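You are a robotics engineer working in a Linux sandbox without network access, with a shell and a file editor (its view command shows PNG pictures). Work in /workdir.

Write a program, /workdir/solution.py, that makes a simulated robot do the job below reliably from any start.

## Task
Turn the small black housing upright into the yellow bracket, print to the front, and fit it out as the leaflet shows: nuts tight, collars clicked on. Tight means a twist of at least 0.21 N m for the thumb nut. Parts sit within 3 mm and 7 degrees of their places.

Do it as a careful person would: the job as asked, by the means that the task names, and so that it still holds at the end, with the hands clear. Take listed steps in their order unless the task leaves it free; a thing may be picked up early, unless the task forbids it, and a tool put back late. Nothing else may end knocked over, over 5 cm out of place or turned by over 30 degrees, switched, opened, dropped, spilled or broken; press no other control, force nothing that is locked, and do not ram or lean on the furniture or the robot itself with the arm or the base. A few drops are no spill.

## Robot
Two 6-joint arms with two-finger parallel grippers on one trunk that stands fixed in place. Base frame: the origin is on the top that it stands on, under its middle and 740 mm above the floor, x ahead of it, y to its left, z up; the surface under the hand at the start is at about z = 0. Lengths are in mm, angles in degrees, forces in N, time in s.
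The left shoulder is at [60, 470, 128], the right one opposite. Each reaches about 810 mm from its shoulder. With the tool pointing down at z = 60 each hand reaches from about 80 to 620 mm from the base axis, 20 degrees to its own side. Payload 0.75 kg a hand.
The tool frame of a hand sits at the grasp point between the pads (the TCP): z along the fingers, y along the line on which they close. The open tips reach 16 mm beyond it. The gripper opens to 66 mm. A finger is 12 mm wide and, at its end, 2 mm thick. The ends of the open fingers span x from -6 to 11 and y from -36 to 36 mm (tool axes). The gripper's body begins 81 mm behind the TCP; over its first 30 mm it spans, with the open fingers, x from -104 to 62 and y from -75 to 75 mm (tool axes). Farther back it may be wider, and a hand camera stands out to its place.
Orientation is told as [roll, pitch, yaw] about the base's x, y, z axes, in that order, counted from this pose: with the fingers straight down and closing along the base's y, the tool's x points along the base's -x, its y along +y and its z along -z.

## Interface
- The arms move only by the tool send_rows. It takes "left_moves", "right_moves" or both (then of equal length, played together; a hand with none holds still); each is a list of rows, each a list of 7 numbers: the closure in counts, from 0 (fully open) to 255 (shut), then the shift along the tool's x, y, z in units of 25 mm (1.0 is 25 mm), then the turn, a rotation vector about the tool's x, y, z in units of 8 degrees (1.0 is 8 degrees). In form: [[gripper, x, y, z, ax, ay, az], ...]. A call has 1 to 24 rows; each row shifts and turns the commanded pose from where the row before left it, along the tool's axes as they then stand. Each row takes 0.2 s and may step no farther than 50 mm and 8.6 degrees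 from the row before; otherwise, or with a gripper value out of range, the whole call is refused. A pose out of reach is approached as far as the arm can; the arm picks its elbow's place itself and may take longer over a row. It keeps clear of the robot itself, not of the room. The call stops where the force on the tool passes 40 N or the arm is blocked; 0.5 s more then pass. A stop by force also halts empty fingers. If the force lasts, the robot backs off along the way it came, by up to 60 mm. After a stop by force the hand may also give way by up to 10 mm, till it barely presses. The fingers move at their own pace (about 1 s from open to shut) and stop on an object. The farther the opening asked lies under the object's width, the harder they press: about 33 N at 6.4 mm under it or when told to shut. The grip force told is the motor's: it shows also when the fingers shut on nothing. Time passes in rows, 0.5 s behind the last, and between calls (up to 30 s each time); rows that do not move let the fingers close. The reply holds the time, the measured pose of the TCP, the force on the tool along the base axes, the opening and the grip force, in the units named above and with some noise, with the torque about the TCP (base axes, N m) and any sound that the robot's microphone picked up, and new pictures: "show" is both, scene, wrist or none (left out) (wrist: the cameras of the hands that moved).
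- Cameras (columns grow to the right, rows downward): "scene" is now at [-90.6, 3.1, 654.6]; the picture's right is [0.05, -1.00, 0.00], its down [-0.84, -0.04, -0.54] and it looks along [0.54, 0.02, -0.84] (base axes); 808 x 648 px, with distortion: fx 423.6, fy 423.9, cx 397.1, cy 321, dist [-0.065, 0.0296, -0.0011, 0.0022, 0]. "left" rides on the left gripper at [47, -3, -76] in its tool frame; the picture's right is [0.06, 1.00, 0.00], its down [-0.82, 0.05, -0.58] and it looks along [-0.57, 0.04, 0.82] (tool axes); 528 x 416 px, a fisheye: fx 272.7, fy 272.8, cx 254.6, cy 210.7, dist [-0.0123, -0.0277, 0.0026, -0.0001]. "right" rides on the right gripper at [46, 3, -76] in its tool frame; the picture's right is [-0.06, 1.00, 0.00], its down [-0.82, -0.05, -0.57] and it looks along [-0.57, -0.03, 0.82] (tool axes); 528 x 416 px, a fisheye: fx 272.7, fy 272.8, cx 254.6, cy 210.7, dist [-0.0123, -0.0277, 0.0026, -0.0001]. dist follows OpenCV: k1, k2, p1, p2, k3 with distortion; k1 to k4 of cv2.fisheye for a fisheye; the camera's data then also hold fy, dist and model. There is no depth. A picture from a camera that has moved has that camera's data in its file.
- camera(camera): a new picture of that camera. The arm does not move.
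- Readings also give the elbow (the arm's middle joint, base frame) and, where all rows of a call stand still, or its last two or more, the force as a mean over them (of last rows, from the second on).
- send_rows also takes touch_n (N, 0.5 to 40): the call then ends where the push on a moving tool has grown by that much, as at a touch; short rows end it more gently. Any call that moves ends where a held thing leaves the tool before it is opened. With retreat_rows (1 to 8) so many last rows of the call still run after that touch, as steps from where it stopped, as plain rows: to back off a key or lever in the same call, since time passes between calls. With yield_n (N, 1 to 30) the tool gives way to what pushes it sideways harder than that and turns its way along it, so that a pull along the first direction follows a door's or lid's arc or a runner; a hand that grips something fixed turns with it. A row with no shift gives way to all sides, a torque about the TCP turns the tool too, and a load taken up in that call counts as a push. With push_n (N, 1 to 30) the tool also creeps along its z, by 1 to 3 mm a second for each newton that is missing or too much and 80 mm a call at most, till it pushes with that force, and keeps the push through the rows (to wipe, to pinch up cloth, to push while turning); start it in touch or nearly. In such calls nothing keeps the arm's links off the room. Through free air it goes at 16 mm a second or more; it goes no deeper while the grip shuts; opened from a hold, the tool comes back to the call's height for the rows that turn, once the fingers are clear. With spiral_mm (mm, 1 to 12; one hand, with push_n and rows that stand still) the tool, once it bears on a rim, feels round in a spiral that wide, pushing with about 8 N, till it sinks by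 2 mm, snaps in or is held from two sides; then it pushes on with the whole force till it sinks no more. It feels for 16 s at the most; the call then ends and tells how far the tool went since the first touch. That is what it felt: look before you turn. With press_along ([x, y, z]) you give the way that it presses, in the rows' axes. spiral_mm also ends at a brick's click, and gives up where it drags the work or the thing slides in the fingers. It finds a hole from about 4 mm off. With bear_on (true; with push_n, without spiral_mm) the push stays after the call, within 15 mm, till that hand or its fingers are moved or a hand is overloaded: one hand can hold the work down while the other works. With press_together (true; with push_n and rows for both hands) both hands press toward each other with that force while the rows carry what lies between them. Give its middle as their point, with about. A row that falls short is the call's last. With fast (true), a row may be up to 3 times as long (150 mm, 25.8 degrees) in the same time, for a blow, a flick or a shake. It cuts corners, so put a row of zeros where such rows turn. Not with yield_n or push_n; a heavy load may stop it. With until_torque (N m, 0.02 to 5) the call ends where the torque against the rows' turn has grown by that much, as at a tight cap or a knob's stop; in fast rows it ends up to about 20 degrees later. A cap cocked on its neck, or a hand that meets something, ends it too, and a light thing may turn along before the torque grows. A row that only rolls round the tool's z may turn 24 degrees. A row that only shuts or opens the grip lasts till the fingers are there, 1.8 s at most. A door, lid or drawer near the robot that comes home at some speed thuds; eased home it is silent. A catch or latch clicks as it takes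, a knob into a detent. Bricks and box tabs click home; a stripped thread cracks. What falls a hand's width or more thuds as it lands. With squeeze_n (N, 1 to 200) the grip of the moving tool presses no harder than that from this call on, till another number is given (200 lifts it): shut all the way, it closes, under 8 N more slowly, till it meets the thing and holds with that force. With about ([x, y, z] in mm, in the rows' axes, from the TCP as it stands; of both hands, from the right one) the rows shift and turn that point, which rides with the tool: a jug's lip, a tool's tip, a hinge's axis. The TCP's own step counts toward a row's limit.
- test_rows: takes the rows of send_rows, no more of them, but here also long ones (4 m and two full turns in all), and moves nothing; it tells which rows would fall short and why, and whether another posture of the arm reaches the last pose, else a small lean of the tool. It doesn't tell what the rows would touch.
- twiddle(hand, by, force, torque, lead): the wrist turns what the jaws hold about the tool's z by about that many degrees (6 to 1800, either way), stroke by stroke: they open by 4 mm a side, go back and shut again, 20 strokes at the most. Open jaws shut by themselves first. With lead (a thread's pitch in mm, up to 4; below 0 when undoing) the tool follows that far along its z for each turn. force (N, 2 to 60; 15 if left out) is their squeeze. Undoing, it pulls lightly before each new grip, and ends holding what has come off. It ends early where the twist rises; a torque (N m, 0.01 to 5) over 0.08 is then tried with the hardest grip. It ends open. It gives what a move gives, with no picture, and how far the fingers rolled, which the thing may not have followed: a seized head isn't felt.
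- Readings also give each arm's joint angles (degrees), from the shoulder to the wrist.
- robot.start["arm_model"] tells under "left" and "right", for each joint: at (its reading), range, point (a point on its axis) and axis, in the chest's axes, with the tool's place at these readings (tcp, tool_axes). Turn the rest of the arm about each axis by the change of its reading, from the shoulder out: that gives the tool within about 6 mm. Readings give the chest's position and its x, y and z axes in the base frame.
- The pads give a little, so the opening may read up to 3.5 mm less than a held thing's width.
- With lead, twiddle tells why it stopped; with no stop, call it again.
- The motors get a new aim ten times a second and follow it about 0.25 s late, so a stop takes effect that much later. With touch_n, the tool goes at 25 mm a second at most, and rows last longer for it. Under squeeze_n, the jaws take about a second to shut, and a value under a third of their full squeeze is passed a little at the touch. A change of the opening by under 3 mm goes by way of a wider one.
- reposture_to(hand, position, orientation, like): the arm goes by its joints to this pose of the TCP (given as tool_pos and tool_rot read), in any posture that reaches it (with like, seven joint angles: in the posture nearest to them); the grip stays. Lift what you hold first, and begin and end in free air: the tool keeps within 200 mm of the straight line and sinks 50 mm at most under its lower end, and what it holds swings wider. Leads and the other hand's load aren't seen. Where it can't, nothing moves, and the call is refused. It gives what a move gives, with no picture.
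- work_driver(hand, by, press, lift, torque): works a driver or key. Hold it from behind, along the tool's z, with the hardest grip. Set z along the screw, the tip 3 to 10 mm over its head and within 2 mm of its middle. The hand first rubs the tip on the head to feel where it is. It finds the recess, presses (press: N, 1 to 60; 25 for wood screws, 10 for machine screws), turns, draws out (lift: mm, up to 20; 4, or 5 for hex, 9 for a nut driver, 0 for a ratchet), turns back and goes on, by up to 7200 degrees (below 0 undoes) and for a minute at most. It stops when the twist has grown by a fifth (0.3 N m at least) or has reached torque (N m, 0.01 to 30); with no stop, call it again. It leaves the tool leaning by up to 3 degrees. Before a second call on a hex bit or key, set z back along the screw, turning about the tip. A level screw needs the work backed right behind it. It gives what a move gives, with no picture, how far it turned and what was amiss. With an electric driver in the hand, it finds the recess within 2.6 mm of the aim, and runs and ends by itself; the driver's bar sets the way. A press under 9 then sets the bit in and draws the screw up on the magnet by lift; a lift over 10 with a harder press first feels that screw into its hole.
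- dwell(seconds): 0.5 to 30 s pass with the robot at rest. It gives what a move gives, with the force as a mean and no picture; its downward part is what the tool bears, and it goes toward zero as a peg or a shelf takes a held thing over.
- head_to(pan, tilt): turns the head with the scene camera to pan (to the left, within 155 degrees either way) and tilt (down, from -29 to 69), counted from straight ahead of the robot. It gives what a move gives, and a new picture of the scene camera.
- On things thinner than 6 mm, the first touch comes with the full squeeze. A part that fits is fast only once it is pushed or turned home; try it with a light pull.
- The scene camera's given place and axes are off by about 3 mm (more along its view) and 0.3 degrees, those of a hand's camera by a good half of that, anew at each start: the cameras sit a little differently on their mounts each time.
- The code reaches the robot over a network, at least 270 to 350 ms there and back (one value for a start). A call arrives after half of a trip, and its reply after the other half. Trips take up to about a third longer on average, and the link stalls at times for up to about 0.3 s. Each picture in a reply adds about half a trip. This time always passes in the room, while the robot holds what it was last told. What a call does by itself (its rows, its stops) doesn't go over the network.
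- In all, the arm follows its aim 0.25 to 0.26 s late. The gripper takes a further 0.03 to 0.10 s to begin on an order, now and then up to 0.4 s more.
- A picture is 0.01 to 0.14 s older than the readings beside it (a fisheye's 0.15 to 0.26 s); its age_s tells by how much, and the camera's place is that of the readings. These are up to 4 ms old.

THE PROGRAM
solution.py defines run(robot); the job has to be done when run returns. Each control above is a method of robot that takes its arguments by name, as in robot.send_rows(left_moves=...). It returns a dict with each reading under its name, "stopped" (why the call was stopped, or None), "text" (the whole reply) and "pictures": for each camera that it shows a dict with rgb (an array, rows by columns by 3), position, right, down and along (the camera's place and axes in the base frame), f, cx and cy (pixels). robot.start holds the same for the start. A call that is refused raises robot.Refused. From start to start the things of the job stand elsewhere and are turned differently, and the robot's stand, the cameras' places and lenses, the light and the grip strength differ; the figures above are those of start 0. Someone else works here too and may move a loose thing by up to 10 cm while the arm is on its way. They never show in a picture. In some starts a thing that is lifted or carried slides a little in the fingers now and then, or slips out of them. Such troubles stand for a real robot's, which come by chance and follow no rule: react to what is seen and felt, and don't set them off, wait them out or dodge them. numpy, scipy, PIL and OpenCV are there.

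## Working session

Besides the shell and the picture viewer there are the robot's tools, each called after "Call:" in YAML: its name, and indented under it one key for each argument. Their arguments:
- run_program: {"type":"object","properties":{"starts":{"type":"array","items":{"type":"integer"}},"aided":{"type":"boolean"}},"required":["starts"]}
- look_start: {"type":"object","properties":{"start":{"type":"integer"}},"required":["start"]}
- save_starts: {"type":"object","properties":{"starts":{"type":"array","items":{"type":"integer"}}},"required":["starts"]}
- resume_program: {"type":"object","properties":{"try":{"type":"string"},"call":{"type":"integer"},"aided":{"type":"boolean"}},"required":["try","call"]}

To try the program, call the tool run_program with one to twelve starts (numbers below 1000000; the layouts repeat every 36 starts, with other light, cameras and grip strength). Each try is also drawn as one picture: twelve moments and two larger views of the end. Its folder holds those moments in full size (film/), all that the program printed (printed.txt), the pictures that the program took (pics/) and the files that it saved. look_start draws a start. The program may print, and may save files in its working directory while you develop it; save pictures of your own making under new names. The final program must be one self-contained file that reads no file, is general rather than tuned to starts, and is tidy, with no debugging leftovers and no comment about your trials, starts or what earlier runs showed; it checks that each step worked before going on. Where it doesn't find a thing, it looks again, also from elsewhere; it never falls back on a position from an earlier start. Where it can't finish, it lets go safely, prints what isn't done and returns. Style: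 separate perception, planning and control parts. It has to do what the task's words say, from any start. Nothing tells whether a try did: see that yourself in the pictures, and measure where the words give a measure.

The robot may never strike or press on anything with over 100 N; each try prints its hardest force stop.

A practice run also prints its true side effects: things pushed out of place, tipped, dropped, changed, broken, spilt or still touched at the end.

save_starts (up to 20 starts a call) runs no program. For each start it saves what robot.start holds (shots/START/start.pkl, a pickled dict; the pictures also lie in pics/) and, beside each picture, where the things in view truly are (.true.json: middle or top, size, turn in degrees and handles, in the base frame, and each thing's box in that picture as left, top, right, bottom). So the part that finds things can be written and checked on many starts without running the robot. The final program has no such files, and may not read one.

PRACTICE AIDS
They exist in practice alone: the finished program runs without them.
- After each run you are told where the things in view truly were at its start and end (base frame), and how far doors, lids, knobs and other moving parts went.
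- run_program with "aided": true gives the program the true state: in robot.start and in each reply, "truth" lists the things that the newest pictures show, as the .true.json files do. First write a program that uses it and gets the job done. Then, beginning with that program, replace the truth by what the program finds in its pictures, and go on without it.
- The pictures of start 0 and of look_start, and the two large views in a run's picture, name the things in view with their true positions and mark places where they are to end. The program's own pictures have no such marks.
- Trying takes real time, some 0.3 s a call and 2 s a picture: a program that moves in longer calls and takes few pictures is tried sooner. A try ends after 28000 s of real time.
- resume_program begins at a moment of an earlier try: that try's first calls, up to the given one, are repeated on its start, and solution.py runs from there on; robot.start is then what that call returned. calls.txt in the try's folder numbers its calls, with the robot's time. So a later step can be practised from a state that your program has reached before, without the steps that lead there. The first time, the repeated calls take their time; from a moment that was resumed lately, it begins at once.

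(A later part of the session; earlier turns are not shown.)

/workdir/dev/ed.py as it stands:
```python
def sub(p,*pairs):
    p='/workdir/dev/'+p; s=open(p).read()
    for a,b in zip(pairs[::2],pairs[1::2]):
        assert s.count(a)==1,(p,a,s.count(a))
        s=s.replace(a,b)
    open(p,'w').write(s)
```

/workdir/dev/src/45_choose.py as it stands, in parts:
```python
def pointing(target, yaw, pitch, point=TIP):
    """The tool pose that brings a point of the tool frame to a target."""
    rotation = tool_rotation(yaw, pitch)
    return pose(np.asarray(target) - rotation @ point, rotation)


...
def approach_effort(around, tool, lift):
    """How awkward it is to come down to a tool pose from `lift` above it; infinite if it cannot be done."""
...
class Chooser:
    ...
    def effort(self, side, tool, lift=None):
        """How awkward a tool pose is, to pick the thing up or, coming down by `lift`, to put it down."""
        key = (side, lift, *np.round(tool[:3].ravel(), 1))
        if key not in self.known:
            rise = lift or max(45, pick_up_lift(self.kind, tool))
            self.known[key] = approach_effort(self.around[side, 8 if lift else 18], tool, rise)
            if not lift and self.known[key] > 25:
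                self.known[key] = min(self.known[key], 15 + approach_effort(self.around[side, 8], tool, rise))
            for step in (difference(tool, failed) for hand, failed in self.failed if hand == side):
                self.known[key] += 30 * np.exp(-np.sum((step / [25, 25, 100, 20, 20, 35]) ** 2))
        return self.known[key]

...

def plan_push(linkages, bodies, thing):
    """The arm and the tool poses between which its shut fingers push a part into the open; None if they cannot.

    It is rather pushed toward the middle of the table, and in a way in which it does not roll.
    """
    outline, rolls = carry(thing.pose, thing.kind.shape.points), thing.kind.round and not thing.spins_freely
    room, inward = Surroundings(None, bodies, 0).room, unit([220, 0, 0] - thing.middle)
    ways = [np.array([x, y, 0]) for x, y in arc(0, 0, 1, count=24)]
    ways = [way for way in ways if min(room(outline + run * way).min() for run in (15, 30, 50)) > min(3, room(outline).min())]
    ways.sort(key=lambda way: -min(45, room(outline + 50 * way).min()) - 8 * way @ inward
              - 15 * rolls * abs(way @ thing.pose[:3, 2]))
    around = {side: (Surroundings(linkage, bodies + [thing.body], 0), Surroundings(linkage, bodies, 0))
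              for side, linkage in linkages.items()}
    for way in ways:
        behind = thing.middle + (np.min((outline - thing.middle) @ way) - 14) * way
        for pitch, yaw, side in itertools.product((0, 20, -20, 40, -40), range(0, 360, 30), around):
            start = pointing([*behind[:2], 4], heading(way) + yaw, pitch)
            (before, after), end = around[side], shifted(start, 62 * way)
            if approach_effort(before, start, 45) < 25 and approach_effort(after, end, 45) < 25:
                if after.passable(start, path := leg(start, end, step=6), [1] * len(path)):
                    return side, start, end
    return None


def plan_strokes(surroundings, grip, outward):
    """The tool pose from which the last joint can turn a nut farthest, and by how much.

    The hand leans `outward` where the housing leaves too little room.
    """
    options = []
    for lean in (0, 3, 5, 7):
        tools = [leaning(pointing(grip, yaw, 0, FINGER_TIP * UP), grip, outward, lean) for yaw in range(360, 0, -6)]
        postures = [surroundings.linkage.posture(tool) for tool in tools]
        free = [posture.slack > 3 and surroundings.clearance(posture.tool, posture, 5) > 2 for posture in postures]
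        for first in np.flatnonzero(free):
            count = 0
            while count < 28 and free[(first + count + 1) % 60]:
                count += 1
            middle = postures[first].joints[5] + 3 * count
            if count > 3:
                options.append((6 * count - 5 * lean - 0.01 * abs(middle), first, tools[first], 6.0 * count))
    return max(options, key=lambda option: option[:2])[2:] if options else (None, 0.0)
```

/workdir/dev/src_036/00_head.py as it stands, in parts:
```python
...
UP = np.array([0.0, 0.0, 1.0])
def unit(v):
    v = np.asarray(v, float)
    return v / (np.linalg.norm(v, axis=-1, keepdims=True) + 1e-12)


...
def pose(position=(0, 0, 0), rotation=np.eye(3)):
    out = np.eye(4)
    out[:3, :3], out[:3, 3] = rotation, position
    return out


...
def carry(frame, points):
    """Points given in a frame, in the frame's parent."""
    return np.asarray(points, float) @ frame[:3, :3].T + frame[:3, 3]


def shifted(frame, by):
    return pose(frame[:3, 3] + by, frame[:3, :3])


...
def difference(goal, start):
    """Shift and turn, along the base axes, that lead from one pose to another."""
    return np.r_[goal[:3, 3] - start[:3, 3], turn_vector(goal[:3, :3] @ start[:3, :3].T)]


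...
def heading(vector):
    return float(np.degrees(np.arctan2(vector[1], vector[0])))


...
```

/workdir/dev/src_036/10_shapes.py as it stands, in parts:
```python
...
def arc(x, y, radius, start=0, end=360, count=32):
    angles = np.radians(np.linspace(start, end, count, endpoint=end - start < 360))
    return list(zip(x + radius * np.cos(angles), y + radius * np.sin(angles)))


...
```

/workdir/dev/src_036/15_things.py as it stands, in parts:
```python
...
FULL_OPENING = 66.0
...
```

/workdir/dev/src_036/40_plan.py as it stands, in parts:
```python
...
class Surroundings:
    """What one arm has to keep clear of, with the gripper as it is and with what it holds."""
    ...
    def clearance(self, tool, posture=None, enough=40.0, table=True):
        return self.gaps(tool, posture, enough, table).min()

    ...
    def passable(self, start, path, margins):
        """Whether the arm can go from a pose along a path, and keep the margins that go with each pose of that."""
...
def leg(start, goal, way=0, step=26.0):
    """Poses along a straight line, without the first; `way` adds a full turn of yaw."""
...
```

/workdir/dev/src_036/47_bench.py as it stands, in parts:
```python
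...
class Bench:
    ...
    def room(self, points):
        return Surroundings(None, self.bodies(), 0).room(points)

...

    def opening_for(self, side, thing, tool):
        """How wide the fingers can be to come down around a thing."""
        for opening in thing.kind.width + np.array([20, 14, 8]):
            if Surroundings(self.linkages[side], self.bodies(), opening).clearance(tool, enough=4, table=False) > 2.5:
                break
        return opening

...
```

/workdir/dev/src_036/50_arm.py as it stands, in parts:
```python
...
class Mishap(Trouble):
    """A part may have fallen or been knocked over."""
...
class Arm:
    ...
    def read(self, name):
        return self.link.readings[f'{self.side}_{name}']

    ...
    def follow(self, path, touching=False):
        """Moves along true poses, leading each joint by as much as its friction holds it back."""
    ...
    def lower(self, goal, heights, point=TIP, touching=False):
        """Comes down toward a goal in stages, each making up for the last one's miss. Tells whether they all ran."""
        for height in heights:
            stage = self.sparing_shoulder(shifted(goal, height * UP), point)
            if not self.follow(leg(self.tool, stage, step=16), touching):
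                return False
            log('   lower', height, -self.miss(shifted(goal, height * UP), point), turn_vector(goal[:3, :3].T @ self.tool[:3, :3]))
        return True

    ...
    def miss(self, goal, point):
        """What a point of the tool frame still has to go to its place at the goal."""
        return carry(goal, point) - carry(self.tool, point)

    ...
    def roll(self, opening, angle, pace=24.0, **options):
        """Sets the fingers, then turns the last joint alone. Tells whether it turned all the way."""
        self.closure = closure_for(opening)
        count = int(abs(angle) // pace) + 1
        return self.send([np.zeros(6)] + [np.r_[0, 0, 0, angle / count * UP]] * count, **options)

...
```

```bash
cd /workdir/dev && cat src/60_job.py
```

```text
# ======================================================================================
# Control: the job
# ======================================================================================

class Job:
    def __init__(self, robot):
        self.link = Link(robot)
        self.arms = {side: Arm(self.link, side) for side in ('left', 'right')}
        self.bench = Bench({side: arm.linkage for side, arm in self.arms.items()})

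    def tasks(self):
        """What has to be done, in order."""
        yield 'find the bracket', self.find_bracket
        for side in self.arms:
            yield f'calibrate the {side} arm', partial(self.calibrate, side)
        yield 'take stock', self.take_stock
        for step in self.bench.steps:
            yield f'fit the {step.name}', partial(self.fit, step)
            if step.kind is NUT:
                yield f'tighten the {step.name}', partial(self.screw_down, step)

    @contextmanager
    def trying_to(self, name):
        """Ends a block at a trouble, or at a picture too poor to reckon with, and tells of it."""
        try:
            yield
        except (Trouble, ValueError, IndexError, cv2.error) as trouble:
            print(f'Could not {name}: {trouble}.')
            log('TROUBLE', name, trouble, '' if isinstance(trouble, Trouble) else traceback.format_exc())
            if isinstance(trouble, Mishap):
                self.bench.note_fall(trouble.kind, trouble.place)

    def insist(self, name, task, tries=9):
        """Tries a task until it has worked, and withdraws after each try that has not. Tells whether it has."""
        for _ in range(tries):
            with self.trying_to(name):
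                task()
                return True
            self.withdraw()
        return False

    # ---- moving about

    def go(self, arm, goal):
        """Takes a clear route to a tool pose."""
        load = (arm.held.kind.shape, arm.in_hand) if arm.held else None
        opening = max(arm.opening, FULL_OPENING * (1 - arm.closure / 255))
        path = plan_route(Surroundings(arm.linkage, self.bench.bodies(), opening, load), arm.tool, goal)
        if path:
            arm.parked = False
            if arm.follow(path):
                return
        self.bench.failed.append((arm.side, goal))
        raise Trouble('the arm was stopped on its way' if path else 'there is no clear route')

    def park(self, *arms):
        for arm in arms or self.arms.values():
            if not arm.parked:
                self.go(arm, parking_pose(arm.linkage))
                arm.parked = True

    def use(self, side):
        """An arm, with the other one out of its way."""
        self.park(*(arm for arm in self.arms.values() if arm.side != side))
        return self.arms[side]

    def withdraw(self):
        """Leaves what a hand holds on the table, and parks the arms."""
        for arm in self.arms.values():
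            self.put_away(arm)
            for _ in range(3):
                with self.trying_to('park an arm'):
                    if not arm.parked:
                        arm.relax()
                        if arm.closure == closure_for(0):
                            arm.set_fingers(arm.opening + 10)
                        arm.rise(45)
                        self.park(arm)

    # ---- looking

    def survey(self):
        """Takes in the table with the scene camera, and returns its top view."""
        self.park()
        picture = self.link.picture('scene')
        correct_scene_camera(picture, [arm.linkage.shoulder for arm in self.arms.values()])
        view = self.bench.take_in(picture)
        keep(picture, 'scene', B=self.bench.bracket and self.bench.bracket.pose, loose=[(t.kind.name, t.pose) for t in self.bench.loose])
        log('SURVEY', *[f'{t.kind.name[-6:]}{t.middle[:2].round()}' + ('' if t.pose[2, 2] > 0.9 else 'L') for t in self.bench.loose], self.bench.leaflet and self.bench.leaflet.pose[:2, 3])
        return view

    def find_bracket(self):
        self.bench.take_in(self.link.picture('scene'))
        self.park()
        self.bench.bracket, self.bench.loose = None, []  # the arms may have hidden them in part
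        self.bench.find_wall(self.link.picture('scene'))
        self.survey()
        for pan in (35, -35, 0):
            if not self.bench.bracket:
                self.link.call('head_to', pan=pan, tilt=50)
                self.survey()
        if not self.bench.bracket:
            raise Trouble('it is not to be seen')

    def observe(self, arm):
        """A picture from a hand at rest, whose pose is corrected by the bracket in it."""
        arm.relax()
        picture = arm.look()
        arm.localise(picture, [self.bench.bracket.body], self.bench.clutter())
        return picture

    def looks_at(self, target, count):
        """So many hands' pictures of a point, from different sides, each with its arm."""
        for side, view in itertools.islice(self.bench.views_of(target), 0, None, 3):
            with suppress(Trouble):
                arm = self.use(side)
                arm.closure = closure_for(FULL_OPENING)
                self.go(arm, view)
                count -= 1
                yield arm, self.observe(arm)
            if count == 0:
                return

    def search(self, kind, view):
        """Looks with the hands for the missing parts of a kind: where one was lost, and where the head cannot see."""
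        bench = self.bench
        places = bench.hiding_places(view)
        first = [bench.lost[kind] * [1, 1, 0] + 10 * UP] if kind in bench.lost else []
        for _ in range(24):
            if not bench.lacks(kind) or not len(places):
                break
            place = first.pop() if first else bench.likeliest(places, kind)
            log('SEARCH', place, len(places))
            if look := next(self.looks_at(place, 1), None):
                arm, picture = look
                places = places[~bench.search_in(picture, arm.own_bodies(picture)).shows(places)]
                keep(picture, 'search', B=bench.bracket.pose, w=arm.opening, loose=[(t.kind.name, t.pose) for t in bench.loose])
            places = places[np.linalg.norm(places - place, axis=1) > (30 if look else 80)]
        if bench.lacks(kind):
            bench.disproved.clear()
            raise Trouble(f'a {kind.name} is not to be seen')

    def take_stock(self):
        """Looks for the parts that are hidden from the outset. What is not found is sought again when needed."""
        for kind in filter(self.bench.lacks, PARTS):
            with suppress(Trouble):
                self.search(kind, self.survey())

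    def calibrate(self, side):
        """Learns an arm's errors from a few views of the bracket."""
        arm, good = self.use(side), 0
        for goal in calibration_views(Surroundings(arm.linkage, self.bench.bodies(), FULL_OPENING), self.bench.bracket):
            with suppress(Trouble):
                self.go(arm, goal)
                arm.relax()
                picture = arm.look()
                arm.calibrate_mount(picture)
                fit = arm.localise(picture, [self.bench.bracket.body], self.bench.clutter())
                log('calibrate', arm.side, arm.mount[:3, 3], round(fit.score, 2), fit.count, fit.step)
                keep(picture, 'cal', B=self.bench.bracket.pose)
                good += fit.score > 0.7
            if good == 4:
                return
        if good < 2:
            raise Trouble('its camera does not find the bracket')

    # ---- picking up and putting down

    def pick(self, arm, thing, grasp):
        """Takes a thing up, or returns False if it turns out to rest elsewhere."""
        kind, bench = thing.kind, self.bench
        arm.closure = closure_for(bench.opening_for(arm.side, thing, thing.pose @ grasp))
        self.go(arm, shifted(thing.pose @ grasp, 42 * UP))
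        picture = self.observe(arm)
        seen = locate(picture, thing, bench.bodies(thing) + arm.own_bodies(picture), kind in bench.fallen)
        keep(picture, 'measure', B=bench.bracket.pose, thing=(seen or thing).pose, kind=kind.name, w=arm.opening, prior=thing.pose)
        if not seen:
            bench.disprove(thing)
            bench.failed.append((arm.side, arm.tool))
            raise Trouble(f'the {kind.name} is not where it was')
        off, thing.pose = difference(seen.pose, thing.pose), seen.pose
        log('measure', kind.name, off)
        if np.linalg.norm(off) > 16:
            return False
        goal = thing.pose @ grasp
        if arm.come_down(goal):
            arm.set_fingers(0)
        log('closed', arm.opening, difference(goal, arm.tool))
        if abs(arm.opening - kind.width) > 7:
            bench.failed.append((arm.side, goal))
            raise Mishap(kind, goal, f'the fingers did not get hold of the {kind.name}')
        bench.loose.remove(thing)
        arm.take(thing, carry(grasp, TIP))
        arm.rise(pick_up_lift(kind, goal))
        if kind.swing:
            self.measure_load(arm, self.observe(arm))
            arm.as_gripped = arm.in_hand
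        return True

    def measure_load(self, arm, picture):
        """Corrects the pose of the held thing in the hand."""
        others = [(finger_shape(arm.opening), picture.tool)] + self.bench.bodies()
        in_hand, score = fit_held(picture, arm.held.kind, arm.as_gripped, others)
        log('load', round(score, 2), carry(in_hand, arm.held.kind.grip) - carry(arm.as_gripped, arm.held.kind.grip), turn_vector(in_hand[:3, :3] @ arm.as_gripped[:3, :3].T))
        if score > 0.35:
            arm.in_hand = in_hand
        keep(picture, 'load', B=self.bench.bracket.pose, thing=picture.tool @ arm.in_hand, kind=arm.held.kind.name, w=arm.opening, gripped=arm.as_gripped, fitted=[(t.kind.name, t.pose) for t in self.bench.placed])

    def hold_at(self, arm, frame):
        """Brings the held thing to a pose, also if it slides in the fingers. Returns a picture from there."""
        for _ in range(3):
            if too_flat(tool := frame @ inverse(arm.in_hand)):
                break
            self.go(arm, tool)
            picture, before = self.observe(arm), arm.in_hand
            self.measure_load(arm, picture)
            if np.linalg.norm(difference(arm.in_hand, before) * [1, 1, 1, 2, 2, 2]) < 8:
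                return picture
            arm.as_gripped = arm.in_hand
        raise Trouble(f'the {arm.held.kind.name} does not stay put in the fingers')

    def set_down(self, arm, goal):
        """Leaves the held thing on the table."""
        thing = arm.held
        self.hold_at(arm, shifted(goal, (46 if thing.kind.swing else 26) * UP))
        arm.lower(goal @ inverse(arm.in_hand), (14, 6), carry(arm.in_hand, thing.kind.middle))
        arm.sink(20)
        log('down', difference(arm.tool @ arm.in_hand, goal), arm.read('force'))
        thing.pose = shifted(goal, difference(arm.tool @ arm.in_hand, goal)[:3] * [1, 1, 0])
        self.bench.put_back(thing)
        arm.let_go()

    def put_away(self, arm):
        """Frees a hand: onto a free spot if there is a way to one, else onto what is under it."""
        for tried in range(6):
            if not arm.held:
                return
            ways = self.bench.chooser(arm.held).ways_down(arm.side, arm.tool, arm.in_hand)
            with self.trying_to(f'put the {arm.held.kind.name} down'):
                if tried == 5:
                    arm.sink(300)
                    self.bench.note_fall(arm.held.kind, arm.tool[:3, 3])
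                    arm.let_go()
                elif (goal := next(itertools.islice(ways, tried, None), None)) is not None:
                    self.set_down(arm, goal)

    def push_free(self, thing):
        """Pushes a part out of a place where the fingers cannot get round it."""
        if push := plan_push(self.bench.linkages, self.bench.bodies(thing), thing):
            side, start, end = push
            log('PUSH', side, start[:3, 3], end[:3, 3], tool_angles(start))
            arm = self.use(side)
            arm.closure = closure_for(1)
            self.go(arm, shifted(start, 45 * UP))
            self.observe(arm)
            if arm.come_down(start):
                arm.follow(leg(arm.tool, end, step=6))
                self.bench.loose.remove(thing)
                raise Mishap(thing.kind, end, f'the {thing.kind.name} first had to be pushed free')

    def make_room(self):
        """Moves the parts that the upright housing would put out of reach."""
        for _ in range(5):
            thing, transfer = self.bench.plan_clearing()
            if not thing:
                return
            log('CLEAR', thing.kind.name, thing.middle, transfer.side, tool_angles(transfer.grasp), transfer.goal[:3, 3])
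            arm = self.use(transfer.side)
            if self.pick(arm, thing, transfer.grasp):
                self.set_down(arm, transfer.goal)

    def bring(self, step):
        """Gets a part for a step into a hand, by way of the table if need be. Returns the arm and the part's goal."""
        for _ in range(6):
            thing, plan = self.bench.plan(step)
            if not plan:
                for thing in self.bench.parts(step.kind):
                    if any(map(thing.resembles, self.bench.disproved)):
                        self.push_free(thing)
                    self.bench.disprove(thing)  # a closer look may show that it rests otherwise
                raise Trouble(f'no {step.kind.name} can be reached')
            log('PLAN', step.name, thing.pose[:3, 3], [(t.side, tool_angles(t.grasp), t.goal[:3, 3], round(t.effort)) for t in plan])
            arm = self.use(plan[0].side)
            if self.pick(arm, thing, plan[0].grasp):
                if len(plan) == 1:
                    return arm, plan[0].goal
                self.set_down(arm, plan[0].goal)
        raise Trouble(f'the {step.kind.name} does not get to its place')

    # ---- fitting

    def on_seat(self, arm, picture, step, goal):
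        """The goal, corrected by where a picture shows the tower or the spout that the part goes to."""
        if not step.base:
            return goal
        base = self.bench.fitted[step.base]
        others = arm.own_bodies(picture) + self.bench.bodies(base)
        fit = fit_seat(picture, base, step.place[:3, 3] + step.entry * UP, others)
        log('seat', round(fit.score, 2), fit.count, fit.step)
        return fit.motion @ goal if fit.score > 0.4 and fit.count > 18 else goal

    def align(self, arm, step, goal):
        """Holds the part just over its place, lined up by the camera. Returns the corrected goal."""
        picture = self.hold_at(arm, goal @ pose(step.aside + (step.entry + 24) * UP))
        near = self.on_seat(arm, picture, step, goal) @ pose(np.multiply(step.aside, 0.5))
        arm.lower(near @ inverse(arm.in_hand), (step.entry + 18, step.entry + 12), carry(arm.in_hand, step.point))
        picture = self.observe(arm)
        self.measure_load(arm, picture)
        goal = self.on_seat(arm, picture, step, goal)
        around = Surroundings(arm.linkage, self.bench.bodies(), arm.opening)
        if around.clearance(shifted(goal, step.within * UP) @ inverse(arm.in_hand)) < -2:
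            raise Trouble(f'the {step.kind.name} has shifted too far in the fingers')
        return goal

    def insert(self, arm, step, goal, attempt):
        """Feels the held part into its place. Tells whether it is there."""
        clicks = self.link.clicks
        if not step.snug:
            arm.lower(goal @ inverse(arm.in_hand), (step.entry + 7, step.entry + 3), carry(arm.in_hand, step.point))
        elif arm.tip_in(shifted(goal, step.entry * UP), (0, -2, 2, 0)[attempt], min(5, step.entry / 2)):
            self.measure_load(arm, self.observe(arm))
            goal = shifted(goal, difference(arm.tool @ arm.in_hand, goal)[:3] * [1, 1, 0])
        else:
            return False
        felt = arm.feel_in(goal @ inverse(arm.in_hand), carry(arm.in_hand, step.point), step.within,
                           hops=range(4) if step.snug else range(4 * attempt, 4 * attempt + 6),
                           twist=1.2 * (not step.kind.round))
        if step.kind is COLLAR:
            return felt and (arm.click_on(clicks + 1) or arm.click_on(clicks + 1))
        self.measure_load(arm, self.observe(arm))
        log('home', felt, difference(arm.tool @ arm.in_hand, goal))
        return carry(arm.tool @ arm.in_hand, step.point)[2] - carry(goal, step.point)[2] < step.within + 1.5 * felt

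    def seat(self, arm, step, goal):
        """Gets the held part into its place, and returns that as it was seen."""
        for attempt in range(4):
            seen = self.align(arm, step, goal)
            if self.insert(arm, step, seen, attempt):
                return seen
            log('NOT IN', step.name)
            arm.rise(max(5, seen[2, 3] + step.entry + 15 - (arm.tool @ arm.in_hand)[2, 3]))
        self.bench.failed.append((arm.side, arm.tool))
        raise Trouble('it does not go in')

    def confirm(self, step, arm, picture):
        """Books a step as done if a hand's picture shows its part in place."""
        bench, thing = self.bench, self.bench.presumed
        keep(picture, 'after', B=bench.bracket.pose, w=arm.opening, thing=thing.pose, kind=thing.kind.name, fitted=[(t.kind.name, t.pose) for t in bench.fitted.values()])
        if step.sinks:
            thing = shows_in_bore(picture, step.kind, thing.pose[:3, 3] + (step.sinks + step.entry) * UP) and thing
        else:
            thing = find_in_place(picture, thing, bench.bodies(thing) + arm.own_bodies(picture))
        log('confirm', step.name, bool(thing))
        if thing:
            bench.fitted[step.name], bench.presumed = thing, None
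        return bool(thing)

    def fit(self, step):
        """One try at a step of the leaflet."""
        bench, view = self.bench, self.survey()
        if bench.lacks(step.kind):
            if bench.presumed and any(self.confirm(step, *look) for look in self.looks_at(bench.presumed.middle, 3)):
                return
            self.search(step.kind, view)
        bench.presumed = None
        if step.kind is HOUSING:
            self.make_room()
        arm, goal = self.bring(step)
        try:
            goal = self.seat(arm, step, goal)
            arm.let_go()
        finally:
            self.put_away(arm)
            bench.presumed = Thing(step.kind, shifted(goal, -step.sinks * UP))
        if not self.confirm(step, arm, self.observe(arm)):
            raise Trouble('it is not seen in its place')

    def screw_down(self, step):
        """Runs a nut down its stud in strokes of the last joint, and tightens it."""
        bench, nut = self.bench, self.bench.fitted[step.name]
        grip = bench.goal(step)[:3, 3] * [1, 1, 0] + (PEDESTAL_TOP + CLAMP.height + 8) * UP
        side, start, stroke = bench.plan_turning(nut, grip)
        log('strokes', side, stroke, start is not None and tool_angles(start))
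        if not side:
            raise Trouble('there is no room to turn it')
        arm, middle, wide = self.use(side), start @ pose(rotation=turn(stroke / 2 * UP)), NUT.width + 10
        arm.closure = closure_for(wide + 2)
        self.go(arm, shifted(middle, 36 * UP))
        self.observe(arm)
        arm.come_down(middle, FINGER_TIP * UP)

        def rolled():
            return turn_vector(start[:3, :3].T @ arm.tool[:3, :3])[2]

        turned, twist = 0.0, 0.0
        try:
            for _ in range(int(4000 / stroke) + 6):
                arm.roll(wide, -rolled())
                miss = arm.miss(middle, FINGER_TIP * UP)
                if not -1.8 < miss[2] < 3.5 or np.hypot(*miss[:2]) > 3:
                    arm.lower(shifted(arm.tool, 0.7 * miss), [0])
                if np.linalg.norm(arm.miss(middle, FINGER_TIP * UP)) > 6:
                    raise Trouble('the fingers are not round it')
                free = arm.roll(0, stroke, pace=24 if turned < 1800 else 12, until_torque=0.18)
                turned += rolled()
                log('stroke', round(turned), round(rolled()), -arm.miss(middle, FINGER_TIP * UP), arm.opening, round(arm.twist, 2), arm.read('force'))
                if abs(arm.opening - NUT.width) > 4:
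                    raise Trouble('the fingers have lost it')
                if not free:
                    arm.roll(wide, -rolled())
                    arm.set_fingers(0)
                    twist = arm.tighten(min(stroke, 39))
                    if twist > TWIST_ENOUGH:
                        break
        finally:
            arm.roll(wide, stroke / 2 - rolled())
        arm.rise(35)
        log('TIGHT', twist, turned)
        if twist <= TWIST_ENOUGH:
            raise Trouble('it does not get tight')
        nut.pose = pose(grip - 8 * UP)
        looks = itertools.chain([(arm, self.observe(arm))], self.looks_at(nut.middle, 3))
        if not any(find_in_place(picture, nut, bench.bodies(nut) + arm.own_bodies(picture)) for arm, picture in looks):
            raise Trouble('it is not seen down on its clamp')


def run(robot):
    job = Job(robot)
    tasks = list(job.tasks())
    while tasks and job.insist(*tasks[0]):
        tasks.pop(0)
    job.withdraw()
    print('Not done: ' + ', '.join(name for name, _ in tasks) + '.' if tasks else 'The cable guide is assembled.')
```

```bash
cd /workdir/dev && cat src/40_plan.py; cat src/00_head.py; cat exp/x31.py exp/h.py
```

```text
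# ======================================================================================
# Planning: reach, clearance and routes
# ======================================================================================

DOWN = np.diag([-1.0, 1.0, -1.0])


def tool_rotation(yaw, pitch=0.0, roll=0.0):
    """A negative pitch leans the wrist toward the camera's side."""
    return Rotation.from_euler('xyz', np.transpose([roll, pitch, yaw]), degrees=True).as_matrix() @ DOWN


def tool_angles(tool):
    """Yaw, pitch and roll of a tool pose."""
    return Rotation.from_matrix(tool[:3, :3] @ DOWN).as_euler('xyz', degrees=True)[::-1]


def corner_angle(a, b, opposite):
    """The angle between two sides of a triangle."""
    return np.degrees(np.arccos((a ** 2 + b ** 2 - opposite ** 2) / (2 * a * b)))


@dataclass
class Posture:
    joints: np.ndarray
    points: np.ndarray  # a point on each joint's axis
    axes: np.ndarray
    slack: float        # distance from the nearest limit of reach, in mm or degrees
    tool: np.ndarray

    def bent(self, angles):
        """The tool's pose after each joint has turned on by its angle."""
        tool = self.tool
        for point, axis, angle in zip(self.points[::-1], self.axes[::-1], angles[::-1]):
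            tool = nudge(np.r_[0, 0, 0, angle * axis], point) @ tool
        return tool


class Linkage:
    """Kinematics of one arm: a turntable, a shoulder, an elbow and a three-axis wrist."""

    def __init__(self, model, chest):
        points = np.array(model['point']) + chest
        self.shoulder = points[1]
        self.upper = np.linalg.norm(points[3] - points[1])
        self.fore = np.linalg.norm(points[5] - points[3])
        self.hand = np.linalg.norm(np.array(model['tcp']) + chest - points[5])
        self.crank = angle_between(points[3] - points[1], UP) - model['at'][1]
        self.limits = np.array(model['range'], float)[[0, 1, 3, 4, 5, 6]]
        self.limits[4] = 8.0, self.limits[4, 1] - 5  # the wrist must not straighten, and its reading may be off

    def off_foot(self, tool):
        """How much nearer the robot would let the fingers and the gripper's body come to the arm's foot."""
        x, y, z = (carry(tool, [(4, 30, 6), (4, -30, 6), (-3, 31, -92), (-3, -31, -92)]) - self.shoulder * [1, 1, 0]).T
        return np.min(np.hypot(np.maximum(0, np.hypot(x, y) - 42.5), z - 59) - [82, 82, 119, 119])

    def kept_off_foot(self, tool):
        return shifted(tool, max(0, 5 - self.off_foot(tool)) * unit((tool[:3, 3] - self.shoulder) * [1, 1, 0]))

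    def posture(self, tool):
        wrist = tool[:3, 3] - self.hand * tool[:3, 2]
        span = wrist - self.shoulder
        length = np.linalg.norm(span)
        spare = self.upper + self.fore - 4 - length
        length = np.clip(length, 50, self.upper + self.fore - 0.1)
        at_shoulder, at_elbow = corner_angle(self.upper, length, self.fore), corner_angle(self.upper, self.fore, length)
        lean = angle_between(span, UP) - at_shoulder
        table = turn([0, 0, heading(span)])
        elbow = self.shoulder + table @ turn([0, lean, 0]) @ UP * self.upper
        forearm = table @ turn([0, lean + 90 - at_elbow, 0])
        z, y = forearm.T @ tool[:3, 2], forearm.T @ tool[:3, 1]
        roll, bend = np.degrees(np.arctan2(z[1], -z[2])), np.degrees(np.arccos(np.clip(z[0], -1, 1)))
        y = turn([0, -bend, 0]) @ turn([-roll, 0, 0]) @ y
        joints = np.array([heading(span), lean - self.crank, 180 - at_elbow + self.crank, roll, bend, heading(y[1:])])
        slack = min(spare, self.off_foot(tool) + 8, np.hypot(*span[:2]) / 2 - 45,
                    *(joints - self.limits[:, 0]), *(self.limits[:, 1] - joints))
        axes = [UP, table[:, 1], table[:, 1], forearm[:, 0], forearm @ turn([roll, 0, 0])[:, 1], tool[:3, 2]]
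        points = [self.shoulder, self.shoulder, elbow, wrist, wrist, wrist]
        return Posture(joints, np.array(points), np.array(axes), slack, tool)


def gripper_spheres(opening):
    """Rows of x, y, z and radius in the tool frame that cover the gripper."""
    spheres = [(47, 0, -76, 14), (0, 0, -135, 38), (0, 0, -168, 38), (0, 0, -200, 38)]
    spheres += [(x, y, z, 12) for x in (-92, -66) for y in (-11, 11) for z in (-93, -115)]
    spheres += [(x * (1 - abs(y) / 150), y, -93, 12) for x in (-22, 22) for y in (-63, -42, -21, 0, 21, 42, 63)]
    for z, x0, x1, y0, y1 in ((15, -2, 8, 1, 2), (0, -8, 11, 2, 9), (-15, -14, 14, 3, 16), (-30, -19, 17, 4, 23),
                              (-45, -25, 20, 6, 30), (-65, -25, 25, 7, 36)):
        spheres += [(x, s * (opening / 2 + y), z, 0)
                    for s in (-1, 1) for x in (x0, (x0 + x1) / 2, x1) for y in (y0, y1)]
    spheres = np.array(spheres, float)
    spheres[:, 3] += np.clip((FINGER_TIP - spheres[:, 2]) / 25, 0.1, 4)  # the farther from the tips, the less is known
    return spheres


class Surroundings:
    """What one arm has to keep clear of, with the gripper as it is and with what it holds."""

    def __init__(self, linkage, bodies, opening, load=None):
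        self.linkage = linkage
        placed = [(solid, frame) for shape, frame in bodies for solid in shape.solids
                  if np.ptp(solid.corners, axis=0).min() > 1]
        self.solids = [(solid, inverse(frame)) for solid, frame in placed]
        self.bounds = np.array([(*carry(frame, solid.centre), solid.radius) for solid, frame in placed])
        self.spheres = gripper_spheres(opening)
        if load is not None:
            shape, frame = load
            points = carry(frame, shape.points[::max(1, len(shape.points) // 120)])
            self.spheres = np.vstack([self.spheres, np.c_[points, np.zeros(len(points))]])

    def gaps(self, tool, posture=None, enough=40.0, table=True):
        """Distances of the arm from each solid and from the table, up to `enough`."""
        _, shoulder, elbow, wrist = (posture or self.linkage.posture(tool)).points[:4]
        share = np.linspace(0, 1, 9)[:, None]
        points = np.vstack([carry(tool, self.spheres[:, :3]), wrist + share * (elbow - wrist),
                            elbow + share[:6] * (shoulder - elbow)])
        radii = np.r_[self.spheres[:, 3], np.full(15, 36.0)]
        heights = points[:, 2] - radii
        gaps = np.r_[np.full(len(self.solids), np.inf), heights.min() if table else heights[radii > 2].min()]
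        rough = cdist(self.bounds[:, :3], points) - radii - self.bounds[:, 3:]
        for n in np.flatnonzero(rough.min(1) < enough):
            (solid, frame), near = self.solids[n], rough[n] < enough
            gaps[n] = np.maximum(solid.distance(carry(frame, points[near])) - radii[near], rough[n, near]).min()
        return np.minimum(gaps, enough)

    def clearance(self, tool, posture=None, enough=40.0, table=True):
        return self.gaps(tool, posture, enough, table).min()

    def room(self, points):
        """Distance of each point from everything."""
        return np.min([solid.distance(carry(frame, points)) for solid, frame in self.solids], 0)

    def lowest(self, tool):
        return (carry(tool, self.spheres[:, :3])[:, 2] - self.spheres[:, 3]).min()

    def passable(self, start, path, margins):
        """Whether the arm can go from a pose along a path, and keep the margins that go with each pose of that."""
        joints = np.tile(self.linkage.posture(start).joints, (len(path) + 1, 1))
        for n in sorted(range(len(path)), key=lambda n: (n + 1) * 0.618 % 1):  # spread out, to meet a hindrance soon
            posture = self.linkage.posture(path[n])
            if posture.slack < -1 or np.any(self.gaps(path[n], posture, np.max(margins[n]) + 1) < margins[n]):
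                return False
            joints[n + 1] = posture.joints
        return np.all(np.abs(np.diff(joints, axis=0)) < 45)


def leg(start, goal, way=0, step=26.0):
    """Poses along a straight line, without the first; `way` adds a full turn of yaw."""
    begin = tool_angles(start)
    change = wrapped(tool_angles(goal) - begin) + [360 * way, 0, 0]
    shift = goal[:3, 3] - start[:3, 3]
    count = int(max(1, np.ceil(np.linalg.norm(shift) / step), np.ceil(np.linalg.norm(change) / 7)))
    shares = np.arange(1, count + 1)[:, None] / count
    return list(map(pose, start[:3, 3] + shares * shift, tool_rotation(*(begin + shares * change).T)))


def plain_route(surroundings, start, goal):
    """The shortest clear route that rises, crosses (in a bow if need be) and sinks; None if there is none.

    It rather crosses above the height of the loose parts, for they may have been moved.
    """
    ends = np.array([surroundings.gaps(start), surroundings.gaps(goal)]) - 2
    here, there = start[:3, 3], goal[:3, 3]
    inward = unit(surroundings.linkage.shoulder * [1, 1, 0] - (here + there) / 2 * [1, 1, 0])
    aside = np.cross(UP, unit((there - here) * [1, 1, 0]))
    long_way = -int(np.sign(wrapped(tool_angles(goal)[0] - tool_angles(start)[0])))
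    heights = (0, 20, 45, 80, 120, 170, 230)
    low = [60 - surroundings.lowest(end) if np.linalg.norm((there - here)[:2]) > 40 else 0 for end in (start, goal)]
    options = [(rise + sink + 3 * max(0, low[0] - rise) + 3 * max(0, low[1] - sink) + 1.5 * np.linalg.norm(bow)
                + 200 * abs(way) + 0.2 * abs(here[2] + rise - there[2] - sink), rise, sink, bow, way)
               for rise, sink in itertools.product(heights, repeat=2)
               for bow in (np.zeros(3), 80 * inward, 90 * aside, -90 * aside, 180 * aside, -180 * aside)
               for way in (0, long_way)]
    options.sort(key=lambda option: option[0])
    for margin in (20.0, 12.0, 6.0):
        ups = {rise: leg(start, shifted(start, rise * UP)) if rise else [] for rise in heights}
        downs = {sink: leg(shifted(goal, sink * UP), goal, step=20.0) if sink else [] for sink in heights}
        ups = {rise: up for rise, up in ups.items()
               if surroundings.passable(start, up, [min(margin, *ends[0])] * len(up))}
        downs = {sink: down for sink, down in downs.items()
                 if surroundings.passable(shifted(goal, sink * UP), down, [min(margin, *ends[1])] * len(down))}
        for _, rise, sink, bow, way in options:
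            if rise not in ups or sink not in downs:
                continue
            top = shifted(start, rise * UP)
            across = leg(top, shifted(goal, sink * UP), way, 18.0 if bow.any() else 26.0)
            across = [shifted(tool, bow * np.sin(np.pi * (n + 1) / len(across))) for n, tool in enumerate(across)]
            margins = [(ends + 0.25 * cdist([here, there], [tool[:3, 3]])).min(0).clip(max=margin) for tool in across]
            if surroundings.passable(top, across, margins):
                return ups[rise] + across + downs[sink]
    return None


def way_out(surroundings, tool):
    """The poses from one in a tight place straight to the roomiest place nearby."""
    margin = min(8, surroundings.clearance(tool) - 2)
    ways = [leg(tool, shifted(tool, [x, y, rise]), step=12.0) for x, y in arc(0, 0, 90, count=12) for rise in (40, 0)]
    ways = [way for way in ways if surroundings.passable(tool, way, [margin] * len(way))]
    return [tool] + max(ways, key=lambda way: surroundings.clearance(way[-1], enough=80, table=False), default=[])


def plan_route(surroundings, start, goal):
    """A clear route, if need be one that leaves and enters tight places sideways; None if there is none."""
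    if route := plain_route(surroundings, start, goal):
        return route
    out, back = way_out(surroundings, start), way_out(surroundings, goal)
    route = plain_route(surroundings, out[-1], back[-1])
    return route and out[1:] + route + back[-2::-1]


"""Assemble the cable guide: housing, toe clamps, thumb nuts, spring, slider, spouts and collars.

Lengths are in mm, angles in degrees, poses are 4 x 4 matrices in the base frame.
The file has four parts: geometry, perception, planning and control.
"""
import copy
import itertools
from contextlib import contextmanager, suppress
from dataclasses import dataclass, field
from functools import partial

import cv2
import numpy as np
from scipy.spatial import ConvexHull
from scipy.spatial.distance import cdist
from scipy.spatial.transform import Rotation

# ======================================================================================
# Geometry: poses and the shapes of the things
# ======================================================================================

UP = np.array([0.0, 0.0, 1.0])


def unit(v):
    v = np.asarray(v, float)
    return v / (np.linalg.norm(v, axis=-1, keepdims=True) + 1e-12)


def turn(vector):
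    """Rotation matrix of a rotation vector."""
    return cv2.Rodrigues(np.radians(np.asarray(vector, float)))[0]


def turn_vector(matrix):
    return Rotation.from_matrix(matrix).as_rotvec(degrees=True)


def pose(position=(0, 0, 0), rotation=np.eye(3)):
    out = np.eye(4)
    out[:3, :3], out[:3, 3] = rotation, position
    return out


def inverse(frame):
    return pose(-frame[:3, :3].T @ frame[:3, 3], frame[:3, :3].T)


def carry(frame, points):
    """Points given in a frame, in the frame's parent."""
    return np.asarray(points, float) @ frame[:3, :3].T + frame[:3, 3]


def shifted(frame, by):
    return pose(frame[:3, 3] + by, frame[:3, :3])


def nudge(step, pivot):
    """Rigid motion of a shift step[:3] and a turn step[3:] about a pivot."""
    rotation = turn(step[3:])
    return pose(pivot + step[:3] - rotation @ pivot, rotation)


def difference(goal, start):
    """Shift and turn, along the base axes, that lead from one pose to another."""
    return np.r_[goal[:3, 3] - start[:3, 3], turn_vector(goal[:3, :3] @ start[:3, :3].T)]


def displaced(frame, step):
    return pose(frame[:3, 3] + step[:3], turn(step[3:]) @ frame[:3, :3])


def heading(vector):
    return float(np.degrees(np.arctan2(vector[1], vector[0])))


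def angle_between(a, b):
    return float(np.degrees(np.arccos(np.clip(unit(a) @ unit(b), -1, 1))))


def wrapped(angle):
    return (angle + 180) % 360 - 180




def experiment(robot):
    job = Job(robot); b = job.bench
    tasks = list(job.tasks())
    for t in tasks[:4]: job.insist(*t)
    # lay a nut on its side near the post
    nut = min(b.parts(NUT), key=lambda t: np.linalg.norm(t.middle[:2] - [100, 0]))
    ch = b.chooser(nut); best = None
    for spot in ([84, 20], [90, -20], [100, 10]):
        for stop in ch.stops(np.array(spot, float), LYING):
            if not best: best = ch.best(nut.pose, stop, TURNING_PITCH, 30)
    log('LAY', best and best.goal[:3, 3])
    with job.trying_to('lay'):
        arm = job.use(best.side)
        if job.pick(arm, nut, best.grasp): job.set_down(arm, best.goal)
    job.withdraw(); b.fallen.add(NUT)
    for kind in (NUT, CLAMP, SPRING, COLLAR):
        job.survey()
        thing = min(b.parts(kind), key=lambda t: (t.pose[2, 2] > 0.9, np.linalg.norm(t.middle[:2] - [0, 0])))
        with job.trying_to('push'): job.push_free(thing)
        job.withdraw()
    job.survey()


# ---------------- development harness ----------------
import pickle, time, os, traceback
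np.set_printoptions(suppress=True, precision=1, linewidth=250)
_LOG = open('log.txt', 'a', buffering=1)
def log(*a):
    __builtins__['print'](f'[{Spy.n}]', *a, file=_LOG) if isinstance(__builtins__, dict) else __builtins__.print(f'[{Spy.n}]', *a, file=_LOG)
class Spy:
    n = 0
    calls = []
    def __init__(self, robot):
        self.robot = robot; self.start = robot.start; self.Refused = robot.Refused; self.truth = robot.start.get('truth')
    def __getattr__(self, name):
        def call(**k):
            r = getattr(self.robot, name)(**k)
            Spy.n += 1
            if r.get('truth') is not None: self.truth = r['truth']
            extra = [l[:150] for l in r['text'].split('\n') if l.strip() and not l.startswith(('t:', 'left_', 'right_', 'chest', 'head pan', 'left joints allow', 'right joints allow', 'stops so far'))]
            if name != 'camera' and extra: log('    !', *extra)
            Spy.calls.append((Spy.n, name, k, {a: b for a, b in r.items() if a != 'pictures'}))
            return r
        return call
def keep(picture, tag, **more):
    d = dict(jpg=cv2.imencode('.png', picture.rgb)[1], pose=picture.pose, focal=picture.focal, middle=picture.middle, k=picture.k, fisheye=picture.fisheye,
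             tool=getattr(picture, 'tool', None), reading=getattr(picture, 'reading', None), **more)
    pickle.dump(d, open(f'k{Spy.n:04d}_{tag}.pkl', 'wb'))
def finish():
    pickle.dump(dict(calls=Spy.calls), open('calls.pkl', 'wb'))
def checkpoint(name, state):
    link = state.link; robot = link.robot; link.robot = None
    readings = link.readings; link.readings = {k: v for k, v in readings.items() if k != 'pictures'}
    class P(pickle.Pickler):
        def persistent_id(self, o):
            if isinstance(o, (Kind, Shape, type, dict)):
                for k, v in globals().items():
                    if o is v and k.isidentifier() and not k.startswith('__') and (not isinstance(o, type) or o.__module__ == Arm.__module__): return k
    with open(f'cp_{name}.pkl', 'wb') as f: P(f).dump((Spy.n, state))
    link.robot = robot; link.readings = readings
def restore(path, robot):
    class U(pickle.Unpickler):
        def persistent_load(self, k): return globals()[k]
    Spy.n, state = U(open(path, 'rb')).load()
    state.link.robot = robot; state.bench.steps = list(assembly_steps())
    return state
_insist = Job.insist
def insist(self, name, task, **k):
    checkpoint(name.replace('the ', '').replace(' ', '_'), self)
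    log('TASK', name, 't', self.link.readings['t'], 'cpu', round(time.process_time()))
    return _insist(self, name, task, **k)
Job.insist = insist
experiment = run
def run(robot):
    try: experiment(Spy(robot))
    except Exception: log(traceback.format_exc()); print(traceback.format_exc()[-120:])
    finally: log('END cpu', round(time.process_time())); finish()
```

```bash
cd /workdir/dev && cat lg.sh; ls /workdir | head -50; d=$(ls -d /workdir/*/036_start290* 2>/dev/null); echo $d; grep -n -E "^\[(28[5-9]|29[0-9]|30[0-5])\]" $d/log.txt | cut -c1-260
```

```text
#!/bin/bash
# lg.sh run from to : compact log
awk -v a=$2 -v b=$3 '{n=substr($1,2)+0; if (n>=a && n<=b) print}' /workdir/runs/$1/log.txt | grep -v -E "${4:-XXXX}" | sed -E 's/array\(//g; s/\)//g; s/  +/ /g; s/([0-9]\.[0-9])[0-9]{3,}/\1/g; s/\[ /[/g' | cut -c1-${5:-200}
__pycache__
dev
pics
runs
shots
solution.py
start0
/workdir/runs/036_start290
305:[287] TIGHT 0.40000593439780324 2201.5207418061937
306:[289] localise 0.99 153 [-0.3  0.1 -0.1  0.1 -0.1  0. ]
307:[289]    in place 0.64 52 [-0.3  0.1 -0.1 -0.1  0.1  0. ]
308:[289] TASK fit the left thumb nut t 653.9 cpu 151
309:[291] SURVEY collar[ 465. -354.] collar[ 352. -404.] mb nut[ 146. -377.] spring[365. 348.]  spout[  59. -115.]  spout[ 379. -327.] slider[414. 325.] [567.9  22.7]
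310:[291] PLAN left thumb nut [ 145.9 -377.3    0. ] [('right', array([45., 12., -0.]), array([170.,  20.,   0.]), 11), ('left', array([-75., -12.,   0.]), array([304.1,  56.3,  80.1]), 6)]
311:[294] localise 1.0 74 [-0.1  0.1  0.1  0.5 -0.2 -0.2]
312:[294]    silhouettes [0.87]
313:[294]    edges 1 1.0 1.0 43 [ 0.3  0.2  0.2  0.  -0.  -0. ]
314:[294] measure thumb nut [-1.1  0.2  0.2  0.  -0.  -0. ]
315:[295]     ! right hand out of reach, approached as far as the arm can: row 2 (row 2: the arm would meet the robot's body; short by 4.0 mm and 0.0 degrees)
316:[296] closed 49.4 [ -0.7   0.3 -15.8   0.1   0.2   0.2]
317:[296] TROUBLE fit the left thumb nut the fingers did not get hold of the thumb nut 
318:[300] SURVEY collar[ 465. -354.] collar[ 352. -404.] mb nut[ 146. -377.] spring[365. 348.]  spout[  59. -115.]  spout[ 377. -325.] slider[414. 325.] [567.9  22.7]
319:[300] PLAN left thumb nut [ 146.3 -377.     0.2] [('right', array([45., 32.,  0.]), array([304.1,  56.3,  80.1]), 41)]
320:[303] localise 0.0 0 [ 0.  0.  0.  0.  0. -0.]
321:[303]    silhouettes [0.74, 0.73, 0.65, 0.78]
322:[303]    edges 1 1.0 1.0 50 [-0.1  0.3  0.3  0.  -0.   0. ]
323:[303]    edges 1 1.0 1.0 50 [-1.5  0.3  0.3  0.  -0.   0. ]
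324:[303]    edges 0 0.56 0.56 50 [ 0.7 -1.7 -0.   0.  -0.  -0.5]
325:[303]    edges -1 0.7 0.7 50 [ 0.4  0.5  0.2 -0.   0.   0. ]
326:[303] measure thumb nut [-1.5  0.3  0.3  0.  -0.   0. ]
327:[304]    lower 12 [ 0.6  1.1 -0.3] [-0.  -0.  -0.1]
328:[305]    lower 4 [ 0.3  0.1 -0.3] [ 0.1  0.1 -0. ]
```

```bash
cd /workdir/dev && cat t82.py; grep -n "def robot_shape" -A22 src/15_things.py
```

```text
exec(open('t47.py').read().split("if __name__")[0])
rng=np.random.default_rng(int(sys.argv[1])); T=time.time(); n=bad=saved=0
while time.time()-T<500:
    st=int(rng.integers(36)); b=bench_of(st)
    for _ in range(6):
        k=int(rng.integers(0,11)); b.fitted={}; loose=list(bench_of.cache.setdefault(st,b.loose)) if hasattr(bench_of,'cache') else None
        if loose is None: bench_of.cache={st:b.loose}; loose=list(b.loose)
        b.loose=loose; b.failed=[]
        for s in b.steps[:k]:
            b.fitted[s.name]=Thing(s.kind,shifted(b.goal(s),-s.sinks*UP)); b.loose.remove(b.parts(s.kind)[0])
        step=b.steps[k]; b.loose=[t for t in b.loose if t.kind is not step.kind]; kind=step.kind
        if kind is HOUSING: continue
        while True:
            rest=kind.rests[rng.integers(len(kind.rests))]
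            t=Thing(kind,kind.resting(rest,np.array([rng.uniform(0,520),rng.uniform(-380,380)]))).turned(rng.uniform(0,360))
            r=b.room(carry(t.pose,kind.shape.points)).min()
            if 0.5<r<14: break
        b.loose.append(t); n+=1; t0=time.time(); story=[]; m0=t.middle
        for i in range(4):
            th,pl=b.plan(step)
            if pl: break
            t1=time.time(); push=plan_push(b.linkages,b.bodies(t),t)
            story.append(push and (push[0][0],round(heading(push[2][:3,3]-push[1][:3,3])),round(time.time()-t1)))
            if not push: break
            t.pose=shifted(t.pose,unit(push[2][:3,3]-push[1][:3,3])*50)
        if story: bad+=1; saved+=bool(pl); print(st,step.name,rest,(m0[:2]).round(),'br',b.bracket.middle[:2].round(),'room',round(r),story,'OK' if pl else 'FAIL',round(time.time()-t0),flush=True)
print(n,bad,saved)
76:def robot_shape(shoulders):
77-    """The post of the scene camera and the feet of the arms."""
78-    solids = [cylinder(50, 0, 45, 'grey'), cylinder(42, 45, 85, 'grey'),
79-              Solid([(x, y, 85) for x, y in arc(-4, 0, 25, count=12)],
80-                    [(x, y, 600) for x, y in arc(-131, 0, 25, count=12)], 'grey')]
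81-    for x, y, _ in shoulders:
82-        solids += [cylinder(72, 10, 80, 'black', y=y, x=x), cylinder(58, 80, 160, 'black', y=y, x=x),
83-                   prism(rectangle(x - 240, x - 50, y - 52, y + 52), 0, 80, 'black')]
84-    return Shape(solids + foot_plates(shoulders).solids, 50)
85-
86-
87-def wall_shape(x):
88-    return Shape([prism(rectangle(x, x + 300, -900, 900), 0, 600, 'grey')], 300)
89-
90-
91-def finger_shape(opening):
92-    """Both fingers in the tool frame."""
93-    solids = []
94-    for s in (-1, 1):
95-        tip = [(x, s * (opening / 2 + y), FINGER_TIP) for x, y in rectangle(8.3, -1.7, 0.5, 2.2)]
96-        root = [(x, s * (opening / 2 + y), -45) for x, y in ((20.3, 5), (-25, 7.3), (-25, 29.5), (20.3, 29.5))]
97-        solids += [Solid(tip, root, 'finger'),
98-                   prism(rectangle(-25, 25, s * (opening / 2 + 7.5), s * (opening / 2 + 45)), -75, -45, 'finger')]
```

```bash
cd /workdir/dev && cp -r src src_039 && cat > /tmp/e.py <<'EOF'
from ed import sub
import re
s=open('src/45_choose.py').read()
a=s.index('def plan_push('); b=s.index('def plan_strokes(')
s=s[:a]+'''def pushes(thing, room):
    """Tool poses between which shut fingers push a part into the open.

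    It is rather pushed toward the middle of the table, and in a way in which it does not roll.
    """
    outline, rolls = carry(thing.pose, thing.kind.shape.points), thing.kind.round and not thing.spins_freely
    inward = unit([220, 0, 0] - thing.middle)

    def merit(way):
        return min(45, room(outline + 50 * way).min()) + 8 * way @ inward + 15 * rolls * abs(way @ thing.pose[:3, 2])

    for way in sorted((np.array([x, y, 0]) for x, y in arc(0, 0, 1, count=24)), key=merit, reverse=True):
        if min(room(outline + run * way).min() for run in (15, 30, 50)) > min(3, room(outline).min()):
            behind = thing.middle + (np.min((outline - thing.middle) @ way) - 14) * way
            for pitch, yaw in itertools.product((0, 20, -20, 40, -40), range(0, 360, 30)):
                start = pointing([*behind[:2], 4], heading(way) + yaw, pitch)
                yield start, shifted(start, 62 * way)


'''+s[b:]
open('src/45_choose.py','w').write(s)
sub('src/45_choose.py',
'''@dataclass
class Transfer:''','''def shunning(failed, side, tool):
    """The effort that is added to a tool pose for being like those that have led to trouble."""
    steps = [difference(tool, other) / [25, 25, 100, 20, 20, 35] for hand, other in failed if hand == side]
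    return sum(30 * np.exp(-step @ step) for step in steps)


@dataclass
class Transfer:''',
'''            for step in (difference(tool, failed) for hand, failed in self.failed if hand == side):
                self.known[key] += 30 * np.exp(-np.sum((step / [25, 25, 100, 20, 20, 35]) ** 2))
''','''            self.known[key] += shunning(self.failed, side, tool)
''')
sub('src/47_bench.py',
'''    def opening_for(self''','''    def plan_push(self, thing):
        """An arm, and the tool poses between which it pushes a part free; None if there is no way.

        The robot keeps its fingers away from its own body as if they were fully open.
        """
        bodies = self.bodies(thing)
        around = {side: (Surroundings(linkage, self.bodies(), 0), Surroundings(linkage, bodies, 0),
                         Surroundings(linkage, self.fixtures[:1], FULL_OPENING))
                  for side, linkage in self.linkages.items()}
        for (start, end), side in itertools.product(pushes(thing, Surroundings(None, bodies, 0).room), around):
            (before, after, itself), path = around[side], leg(start, end, step=6)
            if (approach_effort(before, start, 45) + shunning(self.failed, side, start) < 25
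                    and approach_effort(after, end, 45) < 25 and after.passable(start, path, [1] * len(path))
                    and min(itself.clearance(tool, table=False) for tool in [shifted(start, 45 * UP), start, *path]) > 4):
                return side, start, end
        return None

    def opening_for(self''')
sub('src/60_job.py',
'''        if push := plan_push(self.bench.linkages, self.bench.bodies(thing), thing):''',
'''        if push := self.bench.plan_push(thing):''',
'''                raise Mishap(thing.kind, end, f'the {thing.kind.name} first had to be pushed free')
''','''                raise Mishap(thing.kind, end, f'the {thing.kind.name} first had to be pushed free')
            self.bench.failed.append((side, start))
''')
sub('src/50_arm.py',
'''each making up for the last one's miss. Tells whether they all ran."""''',
'''each making up for the last one's miss. Tells whether none was stopped."""''',
'''            if not self.follow(leg(self.tool, stage, step=16), touching):
                return False
''','''            self.follow(leg(self.tool, stage, step=16), touching)
            if self.link.readings['stopped']:
                return False
''')
EOF
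PYTHONPATH=. python3 /tmp/e.py && ./final.sh /tmp/f.py && python3 unused.py /tmp/f.py; awk 'length($0)>120 {print NR": "$0}' /tmp/f.py
```

```text
1617:                     and min(itself.clearance(tool, table=False) for tool in [shifted(start, 45 * UP), start, *path]) > 4):
1830:         """Comes down toward a goal in stages, each making up for the last one's miss. Tells whether none was stopped."""
```

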